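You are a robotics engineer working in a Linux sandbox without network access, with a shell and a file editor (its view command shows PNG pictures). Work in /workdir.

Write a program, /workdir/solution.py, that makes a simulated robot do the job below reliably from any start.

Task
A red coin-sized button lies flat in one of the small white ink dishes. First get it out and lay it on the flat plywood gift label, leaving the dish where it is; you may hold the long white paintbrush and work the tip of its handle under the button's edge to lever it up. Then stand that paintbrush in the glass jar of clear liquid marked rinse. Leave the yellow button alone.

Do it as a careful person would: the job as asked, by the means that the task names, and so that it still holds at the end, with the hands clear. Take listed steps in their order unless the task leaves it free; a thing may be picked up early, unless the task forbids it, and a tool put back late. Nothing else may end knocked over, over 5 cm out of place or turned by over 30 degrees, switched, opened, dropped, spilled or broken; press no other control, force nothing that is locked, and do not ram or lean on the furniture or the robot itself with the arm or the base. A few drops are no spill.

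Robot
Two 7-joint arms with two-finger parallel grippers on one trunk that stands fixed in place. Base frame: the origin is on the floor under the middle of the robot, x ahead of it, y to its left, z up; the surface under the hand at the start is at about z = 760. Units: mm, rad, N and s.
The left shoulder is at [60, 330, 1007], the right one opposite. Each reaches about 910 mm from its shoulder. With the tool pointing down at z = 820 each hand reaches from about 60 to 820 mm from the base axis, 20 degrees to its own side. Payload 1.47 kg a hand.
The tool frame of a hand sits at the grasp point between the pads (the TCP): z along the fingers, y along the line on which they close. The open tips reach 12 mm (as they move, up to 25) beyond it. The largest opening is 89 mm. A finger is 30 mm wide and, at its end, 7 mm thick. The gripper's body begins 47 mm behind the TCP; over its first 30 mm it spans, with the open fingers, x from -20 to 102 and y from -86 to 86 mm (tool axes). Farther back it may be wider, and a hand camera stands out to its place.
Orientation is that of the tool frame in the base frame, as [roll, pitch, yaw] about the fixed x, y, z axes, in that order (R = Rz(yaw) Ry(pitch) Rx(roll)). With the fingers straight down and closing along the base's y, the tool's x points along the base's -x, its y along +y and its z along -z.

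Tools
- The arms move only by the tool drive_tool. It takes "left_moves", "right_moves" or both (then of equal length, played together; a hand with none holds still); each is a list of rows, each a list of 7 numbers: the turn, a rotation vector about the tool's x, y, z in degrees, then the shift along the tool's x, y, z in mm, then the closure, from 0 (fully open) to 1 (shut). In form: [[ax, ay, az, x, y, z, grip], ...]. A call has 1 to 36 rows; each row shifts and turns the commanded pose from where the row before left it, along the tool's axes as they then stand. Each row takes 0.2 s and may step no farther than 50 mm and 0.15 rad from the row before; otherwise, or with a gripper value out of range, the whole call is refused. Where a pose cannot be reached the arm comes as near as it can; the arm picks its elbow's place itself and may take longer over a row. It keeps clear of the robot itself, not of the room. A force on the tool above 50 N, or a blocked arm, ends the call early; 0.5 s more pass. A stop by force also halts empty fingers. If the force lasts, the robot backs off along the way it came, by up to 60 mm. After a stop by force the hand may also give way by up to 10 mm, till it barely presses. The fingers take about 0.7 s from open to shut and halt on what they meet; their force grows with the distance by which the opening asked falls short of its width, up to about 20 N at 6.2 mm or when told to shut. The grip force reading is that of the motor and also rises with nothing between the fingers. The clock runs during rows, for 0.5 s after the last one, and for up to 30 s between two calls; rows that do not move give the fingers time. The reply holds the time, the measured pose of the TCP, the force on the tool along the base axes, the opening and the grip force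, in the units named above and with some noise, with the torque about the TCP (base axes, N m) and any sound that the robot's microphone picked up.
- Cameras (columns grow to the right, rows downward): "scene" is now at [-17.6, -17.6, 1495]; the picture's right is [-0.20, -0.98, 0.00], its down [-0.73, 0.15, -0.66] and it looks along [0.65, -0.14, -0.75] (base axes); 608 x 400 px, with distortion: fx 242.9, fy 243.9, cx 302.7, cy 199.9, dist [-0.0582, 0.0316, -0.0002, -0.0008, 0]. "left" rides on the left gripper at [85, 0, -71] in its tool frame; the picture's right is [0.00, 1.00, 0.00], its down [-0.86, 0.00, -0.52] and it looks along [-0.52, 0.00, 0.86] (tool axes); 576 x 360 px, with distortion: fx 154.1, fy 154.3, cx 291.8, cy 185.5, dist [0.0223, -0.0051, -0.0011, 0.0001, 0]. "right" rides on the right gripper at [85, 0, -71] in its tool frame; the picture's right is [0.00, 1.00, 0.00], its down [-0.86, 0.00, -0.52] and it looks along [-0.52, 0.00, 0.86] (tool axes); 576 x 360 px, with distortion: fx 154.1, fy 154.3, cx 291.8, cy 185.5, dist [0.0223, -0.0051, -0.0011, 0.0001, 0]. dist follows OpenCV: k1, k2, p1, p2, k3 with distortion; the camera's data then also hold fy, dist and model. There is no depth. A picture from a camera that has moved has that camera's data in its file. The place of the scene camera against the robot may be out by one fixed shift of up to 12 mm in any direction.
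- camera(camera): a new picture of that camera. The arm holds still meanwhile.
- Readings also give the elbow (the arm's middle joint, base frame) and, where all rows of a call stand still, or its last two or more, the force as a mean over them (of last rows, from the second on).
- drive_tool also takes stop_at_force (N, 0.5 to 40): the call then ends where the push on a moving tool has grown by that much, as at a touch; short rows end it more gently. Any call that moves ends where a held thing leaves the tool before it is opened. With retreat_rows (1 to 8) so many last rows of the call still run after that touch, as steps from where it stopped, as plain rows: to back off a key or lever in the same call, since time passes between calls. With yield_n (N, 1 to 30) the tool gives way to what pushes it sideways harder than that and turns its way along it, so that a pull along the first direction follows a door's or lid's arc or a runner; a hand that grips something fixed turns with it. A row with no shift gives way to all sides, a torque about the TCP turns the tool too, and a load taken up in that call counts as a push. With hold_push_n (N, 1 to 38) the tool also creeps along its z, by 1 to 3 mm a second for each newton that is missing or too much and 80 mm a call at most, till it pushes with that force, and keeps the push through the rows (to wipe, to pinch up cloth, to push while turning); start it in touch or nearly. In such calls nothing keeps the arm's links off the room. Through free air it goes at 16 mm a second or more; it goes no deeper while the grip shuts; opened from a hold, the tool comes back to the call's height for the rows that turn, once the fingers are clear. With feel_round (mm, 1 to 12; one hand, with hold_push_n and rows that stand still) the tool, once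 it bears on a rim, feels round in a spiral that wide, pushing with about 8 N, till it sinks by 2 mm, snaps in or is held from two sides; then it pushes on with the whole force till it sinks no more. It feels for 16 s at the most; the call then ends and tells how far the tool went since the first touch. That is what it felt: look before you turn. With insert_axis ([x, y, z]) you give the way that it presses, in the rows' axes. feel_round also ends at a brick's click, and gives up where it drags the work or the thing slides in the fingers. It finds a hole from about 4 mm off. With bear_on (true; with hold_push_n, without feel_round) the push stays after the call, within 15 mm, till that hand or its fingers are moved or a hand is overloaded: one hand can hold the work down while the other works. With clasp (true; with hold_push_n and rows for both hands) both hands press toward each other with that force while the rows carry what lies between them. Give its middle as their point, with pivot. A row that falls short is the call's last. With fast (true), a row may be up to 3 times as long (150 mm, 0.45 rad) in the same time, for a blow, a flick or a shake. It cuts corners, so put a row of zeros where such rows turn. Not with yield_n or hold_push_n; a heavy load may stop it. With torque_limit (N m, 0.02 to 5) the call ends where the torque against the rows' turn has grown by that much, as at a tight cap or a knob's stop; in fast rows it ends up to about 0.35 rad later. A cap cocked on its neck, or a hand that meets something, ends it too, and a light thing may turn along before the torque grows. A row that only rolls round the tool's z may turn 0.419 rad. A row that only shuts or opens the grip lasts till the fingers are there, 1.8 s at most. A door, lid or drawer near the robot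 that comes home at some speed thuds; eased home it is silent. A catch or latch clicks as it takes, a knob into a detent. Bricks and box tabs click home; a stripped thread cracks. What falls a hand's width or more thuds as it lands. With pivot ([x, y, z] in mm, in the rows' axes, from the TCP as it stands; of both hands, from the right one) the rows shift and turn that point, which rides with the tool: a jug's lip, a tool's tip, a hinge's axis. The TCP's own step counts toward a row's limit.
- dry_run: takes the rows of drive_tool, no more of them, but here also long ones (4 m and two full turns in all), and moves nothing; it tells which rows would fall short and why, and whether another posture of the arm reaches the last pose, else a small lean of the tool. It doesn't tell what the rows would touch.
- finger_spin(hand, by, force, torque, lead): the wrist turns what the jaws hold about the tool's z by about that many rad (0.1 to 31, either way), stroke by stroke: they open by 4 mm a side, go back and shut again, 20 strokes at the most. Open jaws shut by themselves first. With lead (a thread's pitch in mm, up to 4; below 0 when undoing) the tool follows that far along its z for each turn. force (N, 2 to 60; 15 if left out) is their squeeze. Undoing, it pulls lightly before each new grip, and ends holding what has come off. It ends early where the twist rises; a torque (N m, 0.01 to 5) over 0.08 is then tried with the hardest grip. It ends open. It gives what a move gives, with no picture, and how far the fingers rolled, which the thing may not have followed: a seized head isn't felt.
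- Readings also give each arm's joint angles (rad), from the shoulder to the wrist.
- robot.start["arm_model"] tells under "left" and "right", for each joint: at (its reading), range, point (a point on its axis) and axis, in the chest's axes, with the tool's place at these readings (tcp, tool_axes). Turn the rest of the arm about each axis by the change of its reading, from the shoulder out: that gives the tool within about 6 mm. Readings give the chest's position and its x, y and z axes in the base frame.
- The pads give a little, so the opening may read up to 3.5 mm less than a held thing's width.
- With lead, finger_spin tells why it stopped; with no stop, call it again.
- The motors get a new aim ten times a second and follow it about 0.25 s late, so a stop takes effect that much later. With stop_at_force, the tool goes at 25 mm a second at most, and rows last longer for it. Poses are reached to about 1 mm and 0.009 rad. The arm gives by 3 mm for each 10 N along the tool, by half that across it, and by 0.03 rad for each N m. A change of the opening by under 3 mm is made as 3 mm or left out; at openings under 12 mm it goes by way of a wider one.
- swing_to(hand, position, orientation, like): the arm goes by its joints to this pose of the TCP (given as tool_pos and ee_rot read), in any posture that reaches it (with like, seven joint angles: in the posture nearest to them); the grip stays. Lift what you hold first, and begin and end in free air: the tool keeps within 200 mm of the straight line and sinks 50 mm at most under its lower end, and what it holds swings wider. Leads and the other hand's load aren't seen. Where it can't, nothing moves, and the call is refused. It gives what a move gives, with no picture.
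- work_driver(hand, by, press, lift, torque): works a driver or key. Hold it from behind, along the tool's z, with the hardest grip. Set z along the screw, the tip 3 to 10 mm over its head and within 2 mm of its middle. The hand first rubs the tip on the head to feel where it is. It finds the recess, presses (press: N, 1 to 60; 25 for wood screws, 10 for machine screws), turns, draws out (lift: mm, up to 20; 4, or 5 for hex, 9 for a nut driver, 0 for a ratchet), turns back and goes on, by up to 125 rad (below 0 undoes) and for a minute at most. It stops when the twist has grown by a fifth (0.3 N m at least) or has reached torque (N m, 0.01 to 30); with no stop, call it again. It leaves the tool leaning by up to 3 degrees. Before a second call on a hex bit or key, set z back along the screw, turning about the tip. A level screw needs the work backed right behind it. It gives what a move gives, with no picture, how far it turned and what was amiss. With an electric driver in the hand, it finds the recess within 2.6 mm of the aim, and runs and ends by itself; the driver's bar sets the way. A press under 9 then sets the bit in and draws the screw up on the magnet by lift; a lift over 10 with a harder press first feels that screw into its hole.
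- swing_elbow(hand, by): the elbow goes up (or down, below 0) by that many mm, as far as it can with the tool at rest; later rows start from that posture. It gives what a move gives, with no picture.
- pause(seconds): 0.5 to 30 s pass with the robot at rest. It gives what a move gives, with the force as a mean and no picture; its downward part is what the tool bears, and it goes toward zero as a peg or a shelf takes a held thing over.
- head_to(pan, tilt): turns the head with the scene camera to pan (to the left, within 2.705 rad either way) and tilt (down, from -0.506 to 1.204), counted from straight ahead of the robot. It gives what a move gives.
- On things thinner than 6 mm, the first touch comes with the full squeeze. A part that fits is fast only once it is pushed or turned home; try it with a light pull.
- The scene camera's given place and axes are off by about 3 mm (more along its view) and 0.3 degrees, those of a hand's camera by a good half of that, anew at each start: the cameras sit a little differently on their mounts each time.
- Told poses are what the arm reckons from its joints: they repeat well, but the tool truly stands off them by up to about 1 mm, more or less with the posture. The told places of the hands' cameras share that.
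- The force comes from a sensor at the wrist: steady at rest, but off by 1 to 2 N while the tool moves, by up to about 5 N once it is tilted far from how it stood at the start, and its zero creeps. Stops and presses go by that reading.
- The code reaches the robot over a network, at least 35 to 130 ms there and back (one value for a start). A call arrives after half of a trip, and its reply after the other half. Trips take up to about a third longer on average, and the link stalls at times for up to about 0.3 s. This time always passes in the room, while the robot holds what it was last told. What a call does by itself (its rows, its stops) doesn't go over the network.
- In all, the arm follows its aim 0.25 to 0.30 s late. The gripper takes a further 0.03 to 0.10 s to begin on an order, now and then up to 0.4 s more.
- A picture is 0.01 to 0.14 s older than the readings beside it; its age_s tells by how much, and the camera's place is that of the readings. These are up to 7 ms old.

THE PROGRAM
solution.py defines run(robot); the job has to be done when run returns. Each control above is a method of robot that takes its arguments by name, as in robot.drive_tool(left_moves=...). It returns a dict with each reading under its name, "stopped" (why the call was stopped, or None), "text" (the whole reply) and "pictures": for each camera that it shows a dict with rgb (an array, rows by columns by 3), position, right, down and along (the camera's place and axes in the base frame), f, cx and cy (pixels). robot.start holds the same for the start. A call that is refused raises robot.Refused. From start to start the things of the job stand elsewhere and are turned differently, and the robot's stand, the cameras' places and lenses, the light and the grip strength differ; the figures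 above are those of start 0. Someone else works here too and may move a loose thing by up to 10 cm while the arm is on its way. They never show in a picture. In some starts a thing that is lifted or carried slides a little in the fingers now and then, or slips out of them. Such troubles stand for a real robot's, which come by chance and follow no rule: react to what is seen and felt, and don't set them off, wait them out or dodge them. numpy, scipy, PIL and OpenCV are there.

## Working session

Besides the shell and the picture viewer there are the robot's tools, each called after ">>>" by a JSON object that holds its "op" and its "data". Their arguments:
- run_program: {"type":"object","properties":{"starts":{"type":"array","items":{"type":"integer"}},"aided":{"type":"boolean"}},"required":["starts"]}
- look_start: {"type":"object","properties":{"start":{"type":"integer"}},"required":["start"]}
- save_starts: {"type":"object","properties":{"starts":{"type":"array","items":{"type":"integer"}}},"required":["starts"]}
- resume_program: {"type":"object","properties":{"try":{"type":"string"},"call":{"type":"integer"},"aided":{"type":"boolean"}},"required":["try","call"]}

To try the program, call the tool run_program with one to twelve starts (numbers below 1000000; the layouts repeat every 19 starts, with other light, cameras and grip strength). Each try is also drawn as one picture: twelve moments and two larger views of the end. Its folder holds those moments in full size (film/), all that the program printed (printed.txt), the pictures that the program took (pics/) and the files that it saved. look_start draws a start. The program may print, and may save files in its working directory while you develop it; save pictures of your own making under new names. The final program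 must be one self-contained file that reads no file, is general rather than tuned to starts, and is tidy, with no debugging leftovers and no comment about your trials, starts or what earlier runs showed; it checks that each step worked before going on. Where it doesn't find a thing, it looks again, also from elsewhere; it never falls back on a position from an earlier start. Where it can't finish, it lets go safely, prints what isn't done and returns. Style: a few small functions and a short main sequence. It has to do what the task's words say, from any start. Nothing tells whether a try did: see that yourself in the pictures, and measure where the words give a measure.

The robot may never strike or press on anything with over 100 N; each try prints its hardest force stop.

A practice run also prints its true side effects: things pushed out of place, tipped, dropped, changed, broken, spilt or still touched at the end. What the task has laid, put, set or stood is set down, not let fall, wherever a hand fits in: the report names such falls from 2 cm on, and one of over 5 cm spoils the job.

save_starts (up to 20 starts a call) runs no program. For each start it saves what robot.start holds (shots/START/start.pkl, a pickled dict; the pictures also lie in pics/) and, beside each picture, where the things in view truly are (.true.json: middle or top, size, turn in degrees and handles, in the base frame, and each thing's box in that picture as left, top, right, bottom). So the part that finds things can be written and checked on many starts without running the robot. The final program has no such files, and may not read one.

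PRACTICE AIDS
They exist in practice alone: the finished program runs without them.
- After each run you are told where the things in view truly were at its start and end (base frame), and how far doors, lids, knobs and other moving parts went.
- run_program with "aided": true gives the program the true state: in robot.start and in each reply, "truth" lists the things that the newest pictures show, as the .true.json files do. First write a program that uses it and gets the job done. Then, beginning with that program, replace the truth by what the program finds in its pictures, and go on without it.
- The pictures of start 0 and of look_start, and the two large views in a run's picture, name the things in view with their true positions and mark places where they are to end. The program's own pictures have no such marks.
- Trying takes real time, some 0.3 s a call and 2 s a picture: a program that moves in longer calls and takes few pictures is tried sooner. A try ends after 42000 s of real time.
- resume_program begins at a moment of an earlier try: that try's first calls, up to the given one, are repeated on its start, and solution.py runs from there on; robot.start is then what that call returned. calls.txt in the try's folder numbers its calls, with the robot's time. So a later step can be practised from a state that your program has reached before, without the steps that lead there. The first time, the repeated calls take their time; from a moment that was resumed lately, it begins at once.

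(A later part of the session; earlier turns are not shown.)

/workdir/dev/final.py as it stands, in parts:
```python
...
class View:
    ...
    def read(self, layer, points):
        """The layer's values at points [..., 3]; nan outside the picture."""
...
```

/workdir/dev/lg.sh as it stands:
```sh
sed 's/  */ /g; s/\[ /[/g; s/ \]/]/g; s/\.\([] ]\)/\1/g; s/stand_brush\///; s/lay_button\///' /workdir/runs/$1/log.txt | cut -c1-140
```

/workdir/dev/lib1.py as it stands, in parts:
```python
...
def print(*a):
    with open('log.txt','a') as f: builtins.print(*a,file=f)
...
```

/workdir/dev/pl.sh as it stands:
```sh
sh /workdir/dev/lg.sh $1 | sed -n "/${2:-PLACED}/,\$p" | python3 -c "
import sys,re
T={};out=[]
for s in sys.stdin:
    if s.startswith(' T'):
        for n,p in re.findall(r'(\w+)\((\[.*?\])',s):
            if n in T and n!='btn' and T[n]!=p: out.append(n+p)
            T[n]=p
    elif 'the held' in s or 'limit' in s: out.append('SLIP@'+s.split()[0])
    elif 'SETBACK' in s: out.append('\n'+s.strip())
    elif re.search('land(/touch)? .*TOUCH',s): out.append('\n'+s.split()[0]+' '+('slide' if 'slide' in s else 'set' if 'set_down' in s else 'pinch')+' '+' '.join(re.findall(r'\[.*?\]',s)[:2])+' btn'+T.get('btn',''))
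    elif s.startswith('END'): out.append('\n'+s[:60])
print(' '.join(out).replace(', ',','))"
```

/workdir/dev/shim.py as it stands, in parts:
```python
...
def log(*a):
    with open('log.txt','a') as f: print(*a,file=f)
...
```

>>> {"op": "run_program", "data": {"starts": [19,20,40,22,49,32,26], "aided": true}}

```text
start 19: the program ran to its end; ended at 389 s after 250 calls; force stops 0; side effects: none; picture: runs/014_start19/film.png
truly, at the start (base frame, mm): red two-hole button middle [749.0, 84.0, 768.0], turned -90.0 degrees; plywood gift label middle [304.0, 13.0, 761.0], turned 20.0 degrees; white filbert brush middle [711.0, 28.0, 767.0], turned 47.0 degrees; rinse jar middle [349.0, -199.0, 792.0], turned -13.0 degrees; yellow two-hole button middle [400.0, -50.0, 762.0], turned -90.0 degrees; platform lid middle [611.0, 279.0, 774.0], turned to -0.2 degrees (shut 0.0, open 172.0); stamping platform middle [612.0, 281.0, 769.0], turned -90.0 degrees
truly, at the end (base frame, mm): red two-hole button middle [311.0, 13.0, 765.0], turned 27.0 degrees; plywood gift label middle [304.0, 13.0, 761.0], turned 20.0 degrees; rinse jar middle [349.0, -199.0, 792.0], turned -13.0 degrees; yellow two-hole button middle [400.0, -50.0, 762.0], turned -90.0 degrees
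truly, parts that move: platform lid turns from 0 (shut) to 172 (open) degrees: -0.2 at the start, -0.2 to -0.2 on the way, -0.2 at the end
Setback: the held thing slipped out.
Setback: the held thing slipped out.

start 20: the program ran to its end; ended at 190 s after 119 calls; force stops 0; side effects: none; picture: runs/014_start20/film.png
truly, at the start (base frame, mm): red two-hole button middle [749.0, 34.0, 768.0], turned -90.0 degrees; plywood gift label middle [314.0, -16.0, 761.0], turned 46.0 degrees; white filbert brush middle [711.0, -22.0, 767.0], turned 47.0 degrees; rinse jar middle [489.0, -179.0, 792.0], turned -84.0 degrees; platform lid middle [611.0, 229.0, 774.0], turned to -0.2 degrees (shut 0.0, open 172.0); yellow two-hole button middle [400.0, -100.0, 762.0], turned -90.0 degrees; stamping platform middle [612.0, 231.0, 769.0], turned -90.0 degrees; black ink cube lid middle [750.0, 210.0, 776.0], turned -90.0 degrees; black ink cube middle [750.0, 210.0, 768.0], turned -90.0 degrees
truly, at the end (base frame, mm): red two-hole button middle [315.0, -14.0, 765.0], turned 142.0 degrees; plywood gift label middle [314.0, -16.0, 761.0], turned 45.0 degrees; rinse jar middle [489.0, -179.0, 792.0], turned -84.0 degrees; yellow two-hole button middle [400.0, -100.0, 762.0], turned -90.0 degrees
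truly, parts that move: platform lid turns from 0 (shut) to 172 (open) degrees: -0.2 at the start, -0.2 to -0.2 on the way, -0.2 at the end
Setback: the held thing slipped out.

start 40: the program ran to its end; ended at 244 s after 161 calls; force stops 0; side effects: none; picture: runs/014_start40/film.png
truly, at the start (base frame, mm): red two-hole button middle [699.0, 34.0, 768.0], turned -90.0 degrees; plywood gift label middle [311.0, 58.0, 761.0], turned -14.0 degrees; white filbert brush middle [661.0, -23.0, 767.0], turned 47.0 degrees; rinse jar middle [501.0, -38.0, 792.0], turned 70.0 degrees; yellow two-hole button middle [350.0, -100.0, 762.0], turned -90.0 degrees; platform lid middle [561.0, 229.0, 774.0], turned to -0.2 degrees (shut 0.0, open 172.0); stamping platform middle [562.0, 231.0, 769.0], turned -90.0 degrees; stained paper towel middle [708.0, -102.0, 762.0], its own corners [[562.0, -14.0, 762.0], [570.0, -203.0, 762.0], [854.0, -191.0, 762.0], [847.0, -2.0, 762.0]], 100% lying open; rose ink cap middle [766.0, -257.0, 843.0], turned -90.0 degrees; craft mat middle [711.0, -105.0, 761.0], turned -90.0 degrees; white card middle [712.0, -99.0, 763.0], its own corners [[659.0, -29.0, 762.0], [658.0, -169.0, 763.0], [766.0, -169.0, 763.0], [767.0, -30.0, 763.0]], 100% lying open; spray pump middle [760.0, -323.0, 858.0], slid to -0.0 (shut 0.0, open 6.0); unglazed tile coaster middle [540.0, -435.0, 764.0], turned -90.0 degrees; black ink cube lid middle [700.0, 210.0, 776.0], turned -90.0 degrees; black ink cube middle [700.0, 210.0, 768.0], turned -90.0 degrees; rose ink bottle middle [766.0, -257.0, 811.0], turned -90.0 degrees
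truly, at the end (base frame, mm): red two-hole button middle [311.0, 56.0, 765.0], turned -79.0 degrees; plywood gift label middle [311.0, 58.0, 761.0], turned -14.0 degrees; white filbert brush middle [661.0, -22.0, 767.0], turned 47.0 degrees; rinse jar middle [501.0, -38.0, 792.0], turned 70.0 degrees; yellow two-hole button middle [350.0, -100.0, 762.0], turned -90.0 degrees; platform lid middle [561.0, 229.0, 774.0], turned to -0.2 degrees (shut 0.0, open 172.0); stamping platform middle [562.0, 231.0, 769.0], turned -90.0 degrees
truly, parts that move: platform lid turns from 0 (shut) to 172 (open) degrees: -0.2 at the start, -0.2 to -0.2 on the way, -0.2 at the end; spray pump slides from 0 (shut) to 6 (open) mm: -0 at the start, -0 to -0 on the way, -0 at the end
Setback: the held thing slipped out.

start 22: the program ran to its end; ended at 171 s after 106 calls; force stops 0; side effects: none; picture: runs/014_start22/film.png
truly, at the start (base frame, mm): red two-hole button middle [749.0, 84.0, 768.0], turned -90.0 degrees; plywood gift label middle [343.0, 89.0, 761.0], turned 37.0 degrees; white filbert brush middle [711.0, 28.0, 767.0], turned 47.0 degrees; rinse jar middle [472.0, -100.0, 792.0], turned 122.0 degrees; platform lid middle [611.0, 279.0, 774.0], turned to -0.2 degrees (shut 0.0, open 172.0); stamping platform middle [612.0, 281.0, 769.0], turned -90.0 degrees; yellow two-hole button middle [400.0, -50.0, 762.0], turned -90.0 degrees; black ink cube lid middle [750.0, 260.0, 776.0], turned -90.0 degrees; black ink cube middle [750.0, 260.0, 768.0], turned -90.0 degrees
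truly, at the end (base frame, mm): red two-hole button middle [343.0, 91.0, 765.0], turned -66.0 degrees; plywood gift label middle [343.0, 89.0, 761.0], turned 37.0 degrees; white filbert brush middle [711.0, 28.0, 767.0], turned 47.0 degrees; rinse jar middle [472.0, -100.0, 792.0], turned 122.0 degrees; yellow two-hole button middle [400.0, -50.0, 762.0], turned -90.0 degrees; platform lid middle [611.0, 279.0, 774.0], turned to -0.2 degrees (shut 0.0, open 172.0); stamping platform middle [612.0, 281.0, 769.0], turned -90.0 degrees
truly, parts that move: platform lid turns from 0 (shut) to 172 (open) degrees: -0.2 at the start, -0.2 to -0.2 on the way, -0.2 at the end

start 49: the program ran to its end; ended at 193 s after 122 calls; force stops 0; side effects: none; picture: runs/014_start49/film.png
truly, at the start (base frame, mm): red two-hole button middle [749.0, 134.0, 768.0], turned -90.0 degrees; plywood gift label middle [498.0, 74.0, 761.0], turned 158.0 degrees; white filbert brush middle [711.0, 77.0, 767.0], turned 47.0 degrees; rinse jar middle [320.0, 58.0, 792.0], turned -28.0 degrees; yellow two-hole button middle [400.0, 0.0, 762.0], turned -90.0 degrees; platform lid middle [611.0, 329.0, 774.0], turned to -0.2 degrees (shut 0.0, open 172.0); stamping platform middle [612.0, 331.0, 769.0], turned -90.0 degrees; unglazed tile coaster middle [590.0, -335.0, 764.0], turned -90.0 degrees
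truly, at the end (base frame, mm): red two-hole button middle [496.0, 75.0, 765.0], turned -85.0 degrees; plywood gift label middle [498.0, 74.0, 761.0], turned 158.0 degrees; white filbert brush middle [711.0, 77.0, 767.0], turned 47.0 degrees; rinse jar middle [320.0, 58.0, 792.0], turned -28.0 degrees; yellow two-hole button middle [400.0, 0.0, 762.0], turned -90.0 degrees; dish of thinned peach ink middle [749.0, 134.0, 769.0], turned -90.0 degrees; platform lid middle [611.0, 329.0, 774.0], turned to -0.2 degrees (shut 0.0, open 172.0); stained paper towel middle [758.0, -2.0, 762.0], its own corners [[612.0, 86.0, 762.0], [620.0, -103.0, 762.0], [905.0, -91.0, 762.0], [897.0, 98.0, 762.0]], 100% lying open; white card middle [762.0, 1.0, 763.0], its own corners [[709.0, 71.0, 762.0], [708.0, -69.0, 763.0], [816.0, -69.0, 763.0], [817.0, 70.0, 763.0]], 100% lying open; craft mat middle [761.0, -5.0, 761.0], turned -90.0 degrees; stamping platform middle [612.0, 331.0, 769.0], turned -90.0 degrees; three-colour ink swatch middle [782.0, 215.0, 761.0], its own corners [[750.0, 246.0, 760.0], [750.0, 183.0, 762.0], [813.0, 183.0, 762.0], [813.0, 246.0, 760.0]], 100% lying open; black ink cube lid middle [750.0, 310.0, 776.0], turned -90.0 degrees; black ink cube middle [750.0, 310.0, 768.0], turned -90.0 degrees; rose ink cap middle [816.0, -157.0, 843.0], turned -90.0 degrees; dish of thinned rose ink middle [843.0, 131.0, 769.0], turned -90.0 degrees
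truly, parts that move: platform lid turns from 0 (shut) to 172 (open) degrees: -0.2 at the start, -0.2 to -0.2 on the way, -0.2 at the end; spray pump slides from 0 (shut) to 6 (open) mm: -0 at the start, -0 to -0 on the way, -0 at the end

start 32: the program ran to its end; ended at 195 s after 133 calls; force stops 0; side effects: none; picture: runs/014_start32/film.png
truly, at the start (base frame, mm): red two-hole button middle [699.0, 84.0, 768.0], turned -90.0 degrees; plywood gift label middle [449.0, -19.0, 761.0], turned 32.0 degrees; white filbert brush middle [661.0, 27.0, 767.0], turned 47.0 degrees; rinse jar middle [392.0, 111.0, 792.0], turned 170.0 degrees; platform lid middle [561.0, 279.0, 774.0], turned to -0.2 degrees (shut 0.0, open 172.0); stamping platform middle [562.0, 281.0, 769.0], turned -90.0 degrees; yellow two-hole button middle [350.0, -50.0, 762.0], turned -90.0 degrees; black ink cube lid middle [700.0, 260.0, 776.0], turned -90.0 degrees; black ink cube middle [700.0, 260.0, 768.0], turned -90.0 degrees; dish of thinned peach ink middle [699.0, 84.0, 769.0], turned -90.0 degrees; three-colour ink swatch middle [732.0, 165.0, 761.0], its own corners [[700.0, 196.0, 760.0], [700.0, 133.0, 762.0], [763.0, 133.0, 762.0], [763.0, 196.0, 760.0]], 100% lying open
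truly, at the end (base frame, mm): red two-hole button middle [451.0, -21.0, 765.0], turned -40.0 degrees; plywood gift label middle [449.0, -19.0, 761.0], turned 32.0 degrees; white filbert brush middle [661.0, 27.0, 767.0], turned 47.0 degrees; rinse jar middle [392.0, 111.0, 792.0], turned 170.0 degrees; yellow two-hole button middle [350.0, -50.0, 762.0], turned -90.0 degrees; stained paper towel middle [708.0, -52.0, 762.0], its own corners [[562.0, 36.0, 762.0], [570.0, -153.0, 762.0], [854.0, -141.0, 762.0], [847.0, 48.0, 762.0]], 100% lying open; white card middle [712.0, -49.0, 763.0], its own corners [[659.0, 21.0, 762.0], [658.0, -119.0, 763.0], [766.0, -119.0, 763.0], [767.0, 20.0, 763.0]], 100% lying open; craft mat middle [711.0, -55.0, 761.0], turned -90.0 degrees; dish of thinned peach ink middle [699.0, 84.0, 769.0], turned -90.0 degrees; platform lid middle [561.0, 279.0, 774.0], turned to -0.2 degrees (shut 0.0, open 172.0); rose ink cap middle [766.0, -207.0, 843.0], turned -90.0 degrees; stamping platform middle [562.0, 281.0, 769.0], turned -90.0 degrees; three-colour ink swatch middle [732.0, 165.0, 761.0], its own corners [[700.0, 196.0, 760.0], [700.0, 133.0, 762.0], [763.0, 133.0, 762.0], [763.0, 196.0, 760.0]], 100% lying open; rose ink bottle middle [766.0, -207.0, 811.0], turned -90.0 degrees
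truly, parts that move: platform lid turns from 0 (shut) to 172 (open) degrees: -0.2 at the start, -0.2 to -0.2 on the way, -0.2 at the end; spray pump slides from 0 (shut) to 6 (open) mm: -0 at the start, -0 to -0 on the way, -0 at the end
Setback: the held thing slipped out.

start 26: the program ran to its end; ended at 352 s after 224 calls; force stops 0; side effects: none; picture: runs/014_start26/film.png
truly, at the start (base frame, mm): red two-hole button middle [699.0, 134.0, 768.0], turned -90.0 degrees; plywood gift label middle [334.0, 182.0, 761.0], turned -88.0 degrees; white filbert brush middle [661.0, 77.0, 767.0], turned 47.0 degrees; rinse jar middle [387.0, -162.0, 792.0], turned -13.0 degrees; yellow two-hole button middle [350.0, 0.0, 762.0], turned -90.0 degrees; platform lid middle [561.0, 329.0, 774.0], turned to -0.2 degrees (shut 0.0, open 172.0); stamping platform middle [562.0, 331.0, 769.0], turned -90.0 degrees; unglazed tile coaster middle [540.0, -335.0, 764.0], turned -90.0 degrees; spray pump middle [760.0, -223.0, 858.0], slid to -0.0 (shut 0.0, open 6.0); rose ink cap middle [766.0, -157.0, 843.0], turned -90.0 degrees; grey foam cleaning dauber middle [580.0, -420.0, 795.0], turned -90.0 degrees; clean mixing dish middle [660.0, -335.0, 767.0], turned -90.0 degrees; stained paper towel middle [708.0, -2.0, 762.0], its own corners [[562.0, 86.0, 762.0], [570.0, -103.0, 762.0], [855.0, -91.0, 762.0], [847.0, 98.0, 762.0]], 100% lying open; rose ink bottle middle [766.0, -157.0, 811.0], turned -90.0 degrees; craft mat middle [711.0, -5.0, 761.0], turned -90.0 degrees; white card middle [712.0, 1.0, 763.0], its own corners [[659.0, 71.0, 762.0], [658.0, -69.0, 763.0], [766.0, -69.0, 763.0], [767.0, 70.0, 763.0]], 100% lying open
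truly, at the end (base frame, mm): red two-hole button middle [332.0, 184.0, 765.0], turned 150.0 degrees; plywood gift label middle [334.0, 182.0, 761.0], turned -88.0 degrees; white filbert brush middle [661.0, 77.0, 767.0], turned 47.0 degrees; rinse jar middle [387.0, -162.0, 792.0], turned -13.0 degrees; yellow two-hole button middle [350.0, 0.0, 762.0], turned -90.0 degrees; platform lid middle [560.0, 334.0, 774.0], turned to -0.2 degrees (shut 0.0, open 172.0); stamping platform middle [561.0, 336.0, 769.0], turned -89.0 degrees
truly, parts that move: platform lid turns from 0 (shut) to 172 (open) degrees: -0.2 at the start, -0.2 to -0.2 on the way, -0.2 at the end; spray pump slides from 0 (shut) to 6 (open) mm: -0 at the start, -0 to -0 on the way, -0 at the end
Setback: the held thing slipped out.
Setback: the held thing slipped out.
```

```bash
cd /workdir && for r in 19 20 40 22 49 32 26; do echo "== $r"; sh dev/pl.sh 014_start$r CASE | cut -c1-150; done
```

```text
== 19

28 pinch [750.8 83.9 791.5] [180 -4 -20] btn 
54 pinch [714.6 48.2 800.5] [-180 0 -23] btn[714,49,764] dish[749,84,769] 
75 slide [709.5 53.6 792] [180 0 -43] btn[714,49,764] dish[747,80,769] dish[748,80,769] 
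87 slide [705 52.4 791.8] [-180 0 -48] btn[710,49,764] brush[709,26,767] dish[748,77,769] 
99 slide [699.3 58.5 791.4] [-180 0 -50] btn[704,55,764] 
111 slide [694.1 68 790] [180 0 -52] btn[697,63,764] 
125 slide [687.7 79.8 790.2] [180 0 -66] btn[688,74,764] 
139 slide [680.7 94.7 790] [-180 0 -64] btn[682,88,764] 
148 pinch [679.3 94 786.6] [180 0 -21] btn[678,94,764] SLIP@156 
176 pinch [443 44.1 785.2] [-180 0 -37] btn[497,126,762] 
200 pinch [500.1 125.2 785.2] [-180 0 -25] btn[497,126,762] SLIP@212 
227 pinch [311.5 14.3 788.2] [-180 0 -52] btn[310,13,765] 
239 set [311.4 13.1 788.4] [-180 0 -52] btn[311,13,774] 
END True {'btn': ([311,13,765],27,180),'label': ([304,
== 20

30 pinch [752.8 33.6 791.9] [-180 -8 -23] btn 
56 slide [628.4 105 788.1] [180 0 -86] btn[625,112,762] dish[749,34,769] 
68 pinch [628.7 106 786.2] [180 0 -22] btn[625,106,762] SLIP@76 
96 pinch [324 -0.9 787.8] [180 0 -51] btn[322,-1,765] 
108 set [316 -15.7 788] [-180 0 -54] btn[315,-14,776] 
END True {'btn': ([315,-14,765],142,0),'label': ([314,
== 40

28 pinch [698.2 34.4 790.3] [180 0 -25] btn 
57 pinch [549.4 37.5 786.6] [180 0 -31] btn[546,38,762] SLIP@63 
78 pinch [548.9 37.6 786.7] [180 0 -31] btn[546,38,762] SLIP@83 
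100 slide [543.4 44.5 788.2] [-180 0 -3] btn[548,46,762] 
114 pinch [534.6 46.6 785.9] [180 0 -30] btn[522,99,762] 
138 pinch [524.3 98 784.9] [180 0 63] btn[522,99,762] 
150 set [311.3 56.7 788] [180 0 43] btn[311,57,775] 
END True {'btn': ([311,56,765],-79,0),'label': ([311,5
== 22

28 pinch [751.6 84.4 791.5] [180 -3 -19] btn 
57 slide [313 119.3 788.3] [-180 0 -53] btn[315,115,762] 
71 slide [304.6 131 788.2] [-180 0 -51] btn[306,127,762] 
83 pinch [303.4 131.7 785.1] [180 0 -39] btn[301,133,762] 
95 set [344.8 89.2 788.3] [180 0 -40] btn[342,91,775] 
END True {'btn': ([343,91,765],-66,0),'label': ([343,8
== 49

30 pinch [749.8 135.1 790.3] [180 0 -16] btn 
59 slide [443.5 87.4 791.3] [180 0 -22] btn[448,86,764] 
71 slide [437.8 92.2 788.3] [-180 0 -24] btn[442,89,762] 
85 slide [424.6 97.9 784.4] [-180 0 -22] btn[467,167,762] 
99 pinch [470.1 168 785.1] [-180 0 -22] btn[467,167,762] 
111 set [498 74.8 788.3] [-180 0 -30] btn[496,76,774] 
END True {'btn': ([496,75,765],-85,0),'label': ([498,7
== 32

28 pinch [698.4 84.9 792] [180 0 -21] btn SLIP@38 
57 slide [468.7 40.9 792] [-180 0 -69] btn[469,36,764] 
69 slide [464.2 49.5 789] [-180 0 -69] btn[465,45,762] 
83 pinch [460.6 58 785.6] [-180 0 -34] btn[459,59,762] 
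110 pinch [468.6 18.5 789] [-180 0 -38] btn[468,18,765] 
122 set [451 -20.9 789.5] [180 0 -42] btn[451,-22,774] 
END True {'btn': ([451,-21,765],-40,0),'label': ([449,
== 26

30 pinch [698 134.6 790.5] [180 0 -17] btn SLIP@36 
50 pinch [698.4 131.9 790.3] [-180 0 -17] btn[699,131,768] 
79 slide [621.1 211.7 788] [-180 0 -91] btn[619,219,762] 
91 pinch [621.3 213.6 792.6] [180 0 -12] btn[618,214,762] 
113 slide [614.1 213.2 788.2] [-180 0 6] btn[618,214,762] 
127 slide [599 211 788.2] [-180 0 6] btn[604,212,762] 
141 pinch [591 211.1 786.4] [-180 0 -12] btn[588,211,762] 
163 slide [584.1 215.2 788.4] [-180 0 23] btn[589,218,762] 
177 pinch [575.1 211.6 786.3] [-180 0 77] btn[573,212,762] SLIP@185 
201 pinch [495 128.9 784.9] [-180 0 -25] btn[492,129,762] 
213 set [334.9 182.8 788.1] [180 0 -28] btn[332,185,775] 
END True {'btn': ([332,184,765],150,180),'label': ([334
```

```bash
cd /workdir && cat > dev/grasp.py <<'E'
import re,glob,sys,numpy as np
for f in sorted(glob.glob('/workdir/runs/01*/log.txt')):
    L=open(f).read().split('\n'); out=[]; btn=None; cur=None; surf=None; prevheld=False
    for i,s in enumerate(L):
        if s.startswith('      T'):
            m=re.search(r'btn\(\[(-?[\d.]+), (-?[\d.]+), (-?[\d.]+)\], (-?\d+), (\d+)',s)
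            if m: btn=np.array(m.groups(),float)
        elif s[:1].isdigit() and ' w ' in s:
            w,fo=map(float,re.search(r' w ([\d.]+) ([\d.]+)',s).groups()); p=np.array(re.search(r'\[(.*?)\]',s)[1].split(),float)
            if cur is None and 'pick_up' in s and fo>12 and w>20:
                cur=f"{p[2]-btn[2]:.1f}/{int(btn[2])-760}/{w}"
            elif cur and ('the held' in s or 'limit' in s): out.append(cur+'*'); cur=None
            elif cur and 'let_go' in s: out.append(cur); cur=None
    print(f.split('/')[3].replace('_start','-'),' '.join(out),end=' | ')
E
python3 dev/grasp.py; echo; sh dev/lg.sh 014_start32 | sed -n '/^26 /,/^39 /p' | cut -c1-100
```

```text
010-3 24.6/7/23.4* 23.1/2/24.1* 23.2/2/23.4 | 010-4 23.7/7/24.1* 23.3/5/23.1 | 010-7 24.3/7/23.5* 23.9/7/23.3* | 011-14 24.3/7/23.6* 23.6/4/24.0 | 011-17 24.6/7/23.7 | 011-18 23.6/7/24.0* 23.2/18/24.0 | 011-22 24.8/7/23.5 | 011-23 23.7/7/24.1 | 011-26 23.8/7/23.6 | 011-7 24.2/7/23.5* 23.8/5/23.5 | 011-8 24.8/7/23.7 | 012-38 24.2/7/23.7 22.8/2/23.7* 23.0/2/23.7* 23.1/5/23.7* 23.2/5/23.7 | 012-39 26.1/7/23.9 | 012-40 23.8/7/24.0 24.1/3/23.6* 23.5/5/23.2 | 012-41 24.6/7/24.0* | 012-49 23.9/7/23.5 23.4/2/24.0 | 012-51 24.6/7/23.9 23.6/2/23.9* 23.8/2/23.7 | 013-22 25.0/7/23.5 24.4/4/24.0 | 013-38 24.5/7/23.7* 24.4/7/24.0 24.2/4/23.2 | 013-39 25.8/7/23.9* 26.3/4/23.9 23.5/2/23.9 | 013-40 24.0/7/24.0 23.9/7/24.0 | 013-49 23.9/7/23.5 23.8/7/24.0 | 013-51 24.4/7/23.9 23.5/18/23.9* | 014-19 25.0/7/23.8 23.1/4/23.8* 23.5/2/23.8* 23.2/5/23.8 | 014-20 25.4/7/24.0 24.5/2/23.5* 23.1/5/24.0 | 014-22 24.9/7/23.5 23.3/2/23.1 | 014-26 23.8/7/23.6* 23.9/7/23.6 24.8/2/23.6* 23.2/2/24.0 | 014-32 25.6/7/24.1* 24.3/2/23.5 24.4/5/24.1 | 014-40 23.9/7/24.0 24.9/2/24.0* 23.2/2/24.0 | 014-49 22.9/8/23.5 23.4/2/23.5 | 
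26 37.7 pick_up/land [697.3 83.2 863] [-180 0 -21] w 30.9 0.0 F [-0.3 -0.1 -0.2] 
27 40.9 pick_up/land [698.8 84.6 803.3] [180 0 -21] w 30.9 0.0 F [0.1 0 -0.1] 
28 45.9 pick_up/land/touch [698.4 84.9 792] [180 0 -21] w 30.9 0.1 F [-0.2 0.2 0.7] TOUCH
 T btn([699, 84, 767], -90, 0)
29 46.7 pick_up [698.7 85 792.6] [180 0 -21] w 30.9 0.1 F [-0.2 0.4 -0.1] 
 T btn([699, 84, 768], -90, 0)
30 47.5 pick_up [698.8 84.9 792.7] [180 0 -21] w 30.9 0.1 F [-0.3 0.2 0] 
31 48.8 pick_up/grip [698.7 84.9 792.7] [180 0 -21] w 27.9 0.1 F [-0.3 0.1 0] 
32 49.6 pick_up/grip [698.7 85 792.7] [180 0 -21] w 24.8 0.0 F [-0.2 0.4 0] 
33 51.4 pick_up/touch [698.9 85 792.3] [180 0 -21] w 24.8 0.1 F [-0.2 0 0.4] TOUCH
 T btn([699, 84, 767], -90, 0)
34 52.7 pick_up/grip [698.9 84.1 792.6] [180 0 -21] w 24.1 17.0 F [0 0.4 -0.2] 
 T btn([699, 84, 768], -90, 0)
35 54.3 rise [698.8 84.3 806.9] [180 0 -21] w 24.1 17.3 F [-0.4 0 -0.2] 
 T btn([699, 84, 782], -90, 0)
36 55.3 rise [697.9 84.5 863.3] [180 0 -21] w 24.1 16.5 F [-0.4 0.1 -0.7] 
 T btn([699, 84, 839], -90, 0)
37 57.7 [470.8 18 857.7] [-180 0 0] w 23.5 17.2 F [0.2 0 -0.2] 
 T btn([472, 18, 834], -79, 0)
38 58.9 [471.2 16.8 794.7] [-180 0 0] w 21.8 0.1 F [-0.3 -0.1 -0.2] stopped in row 3 (left hand): th
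 T btn([469, 36, 764], -81, 8)
39 60.5 withdraw/rise [471.9 16.5 809] [-180 0 0] w 21.8 0.1 F [-0.3 0.2 -0.3] 
```

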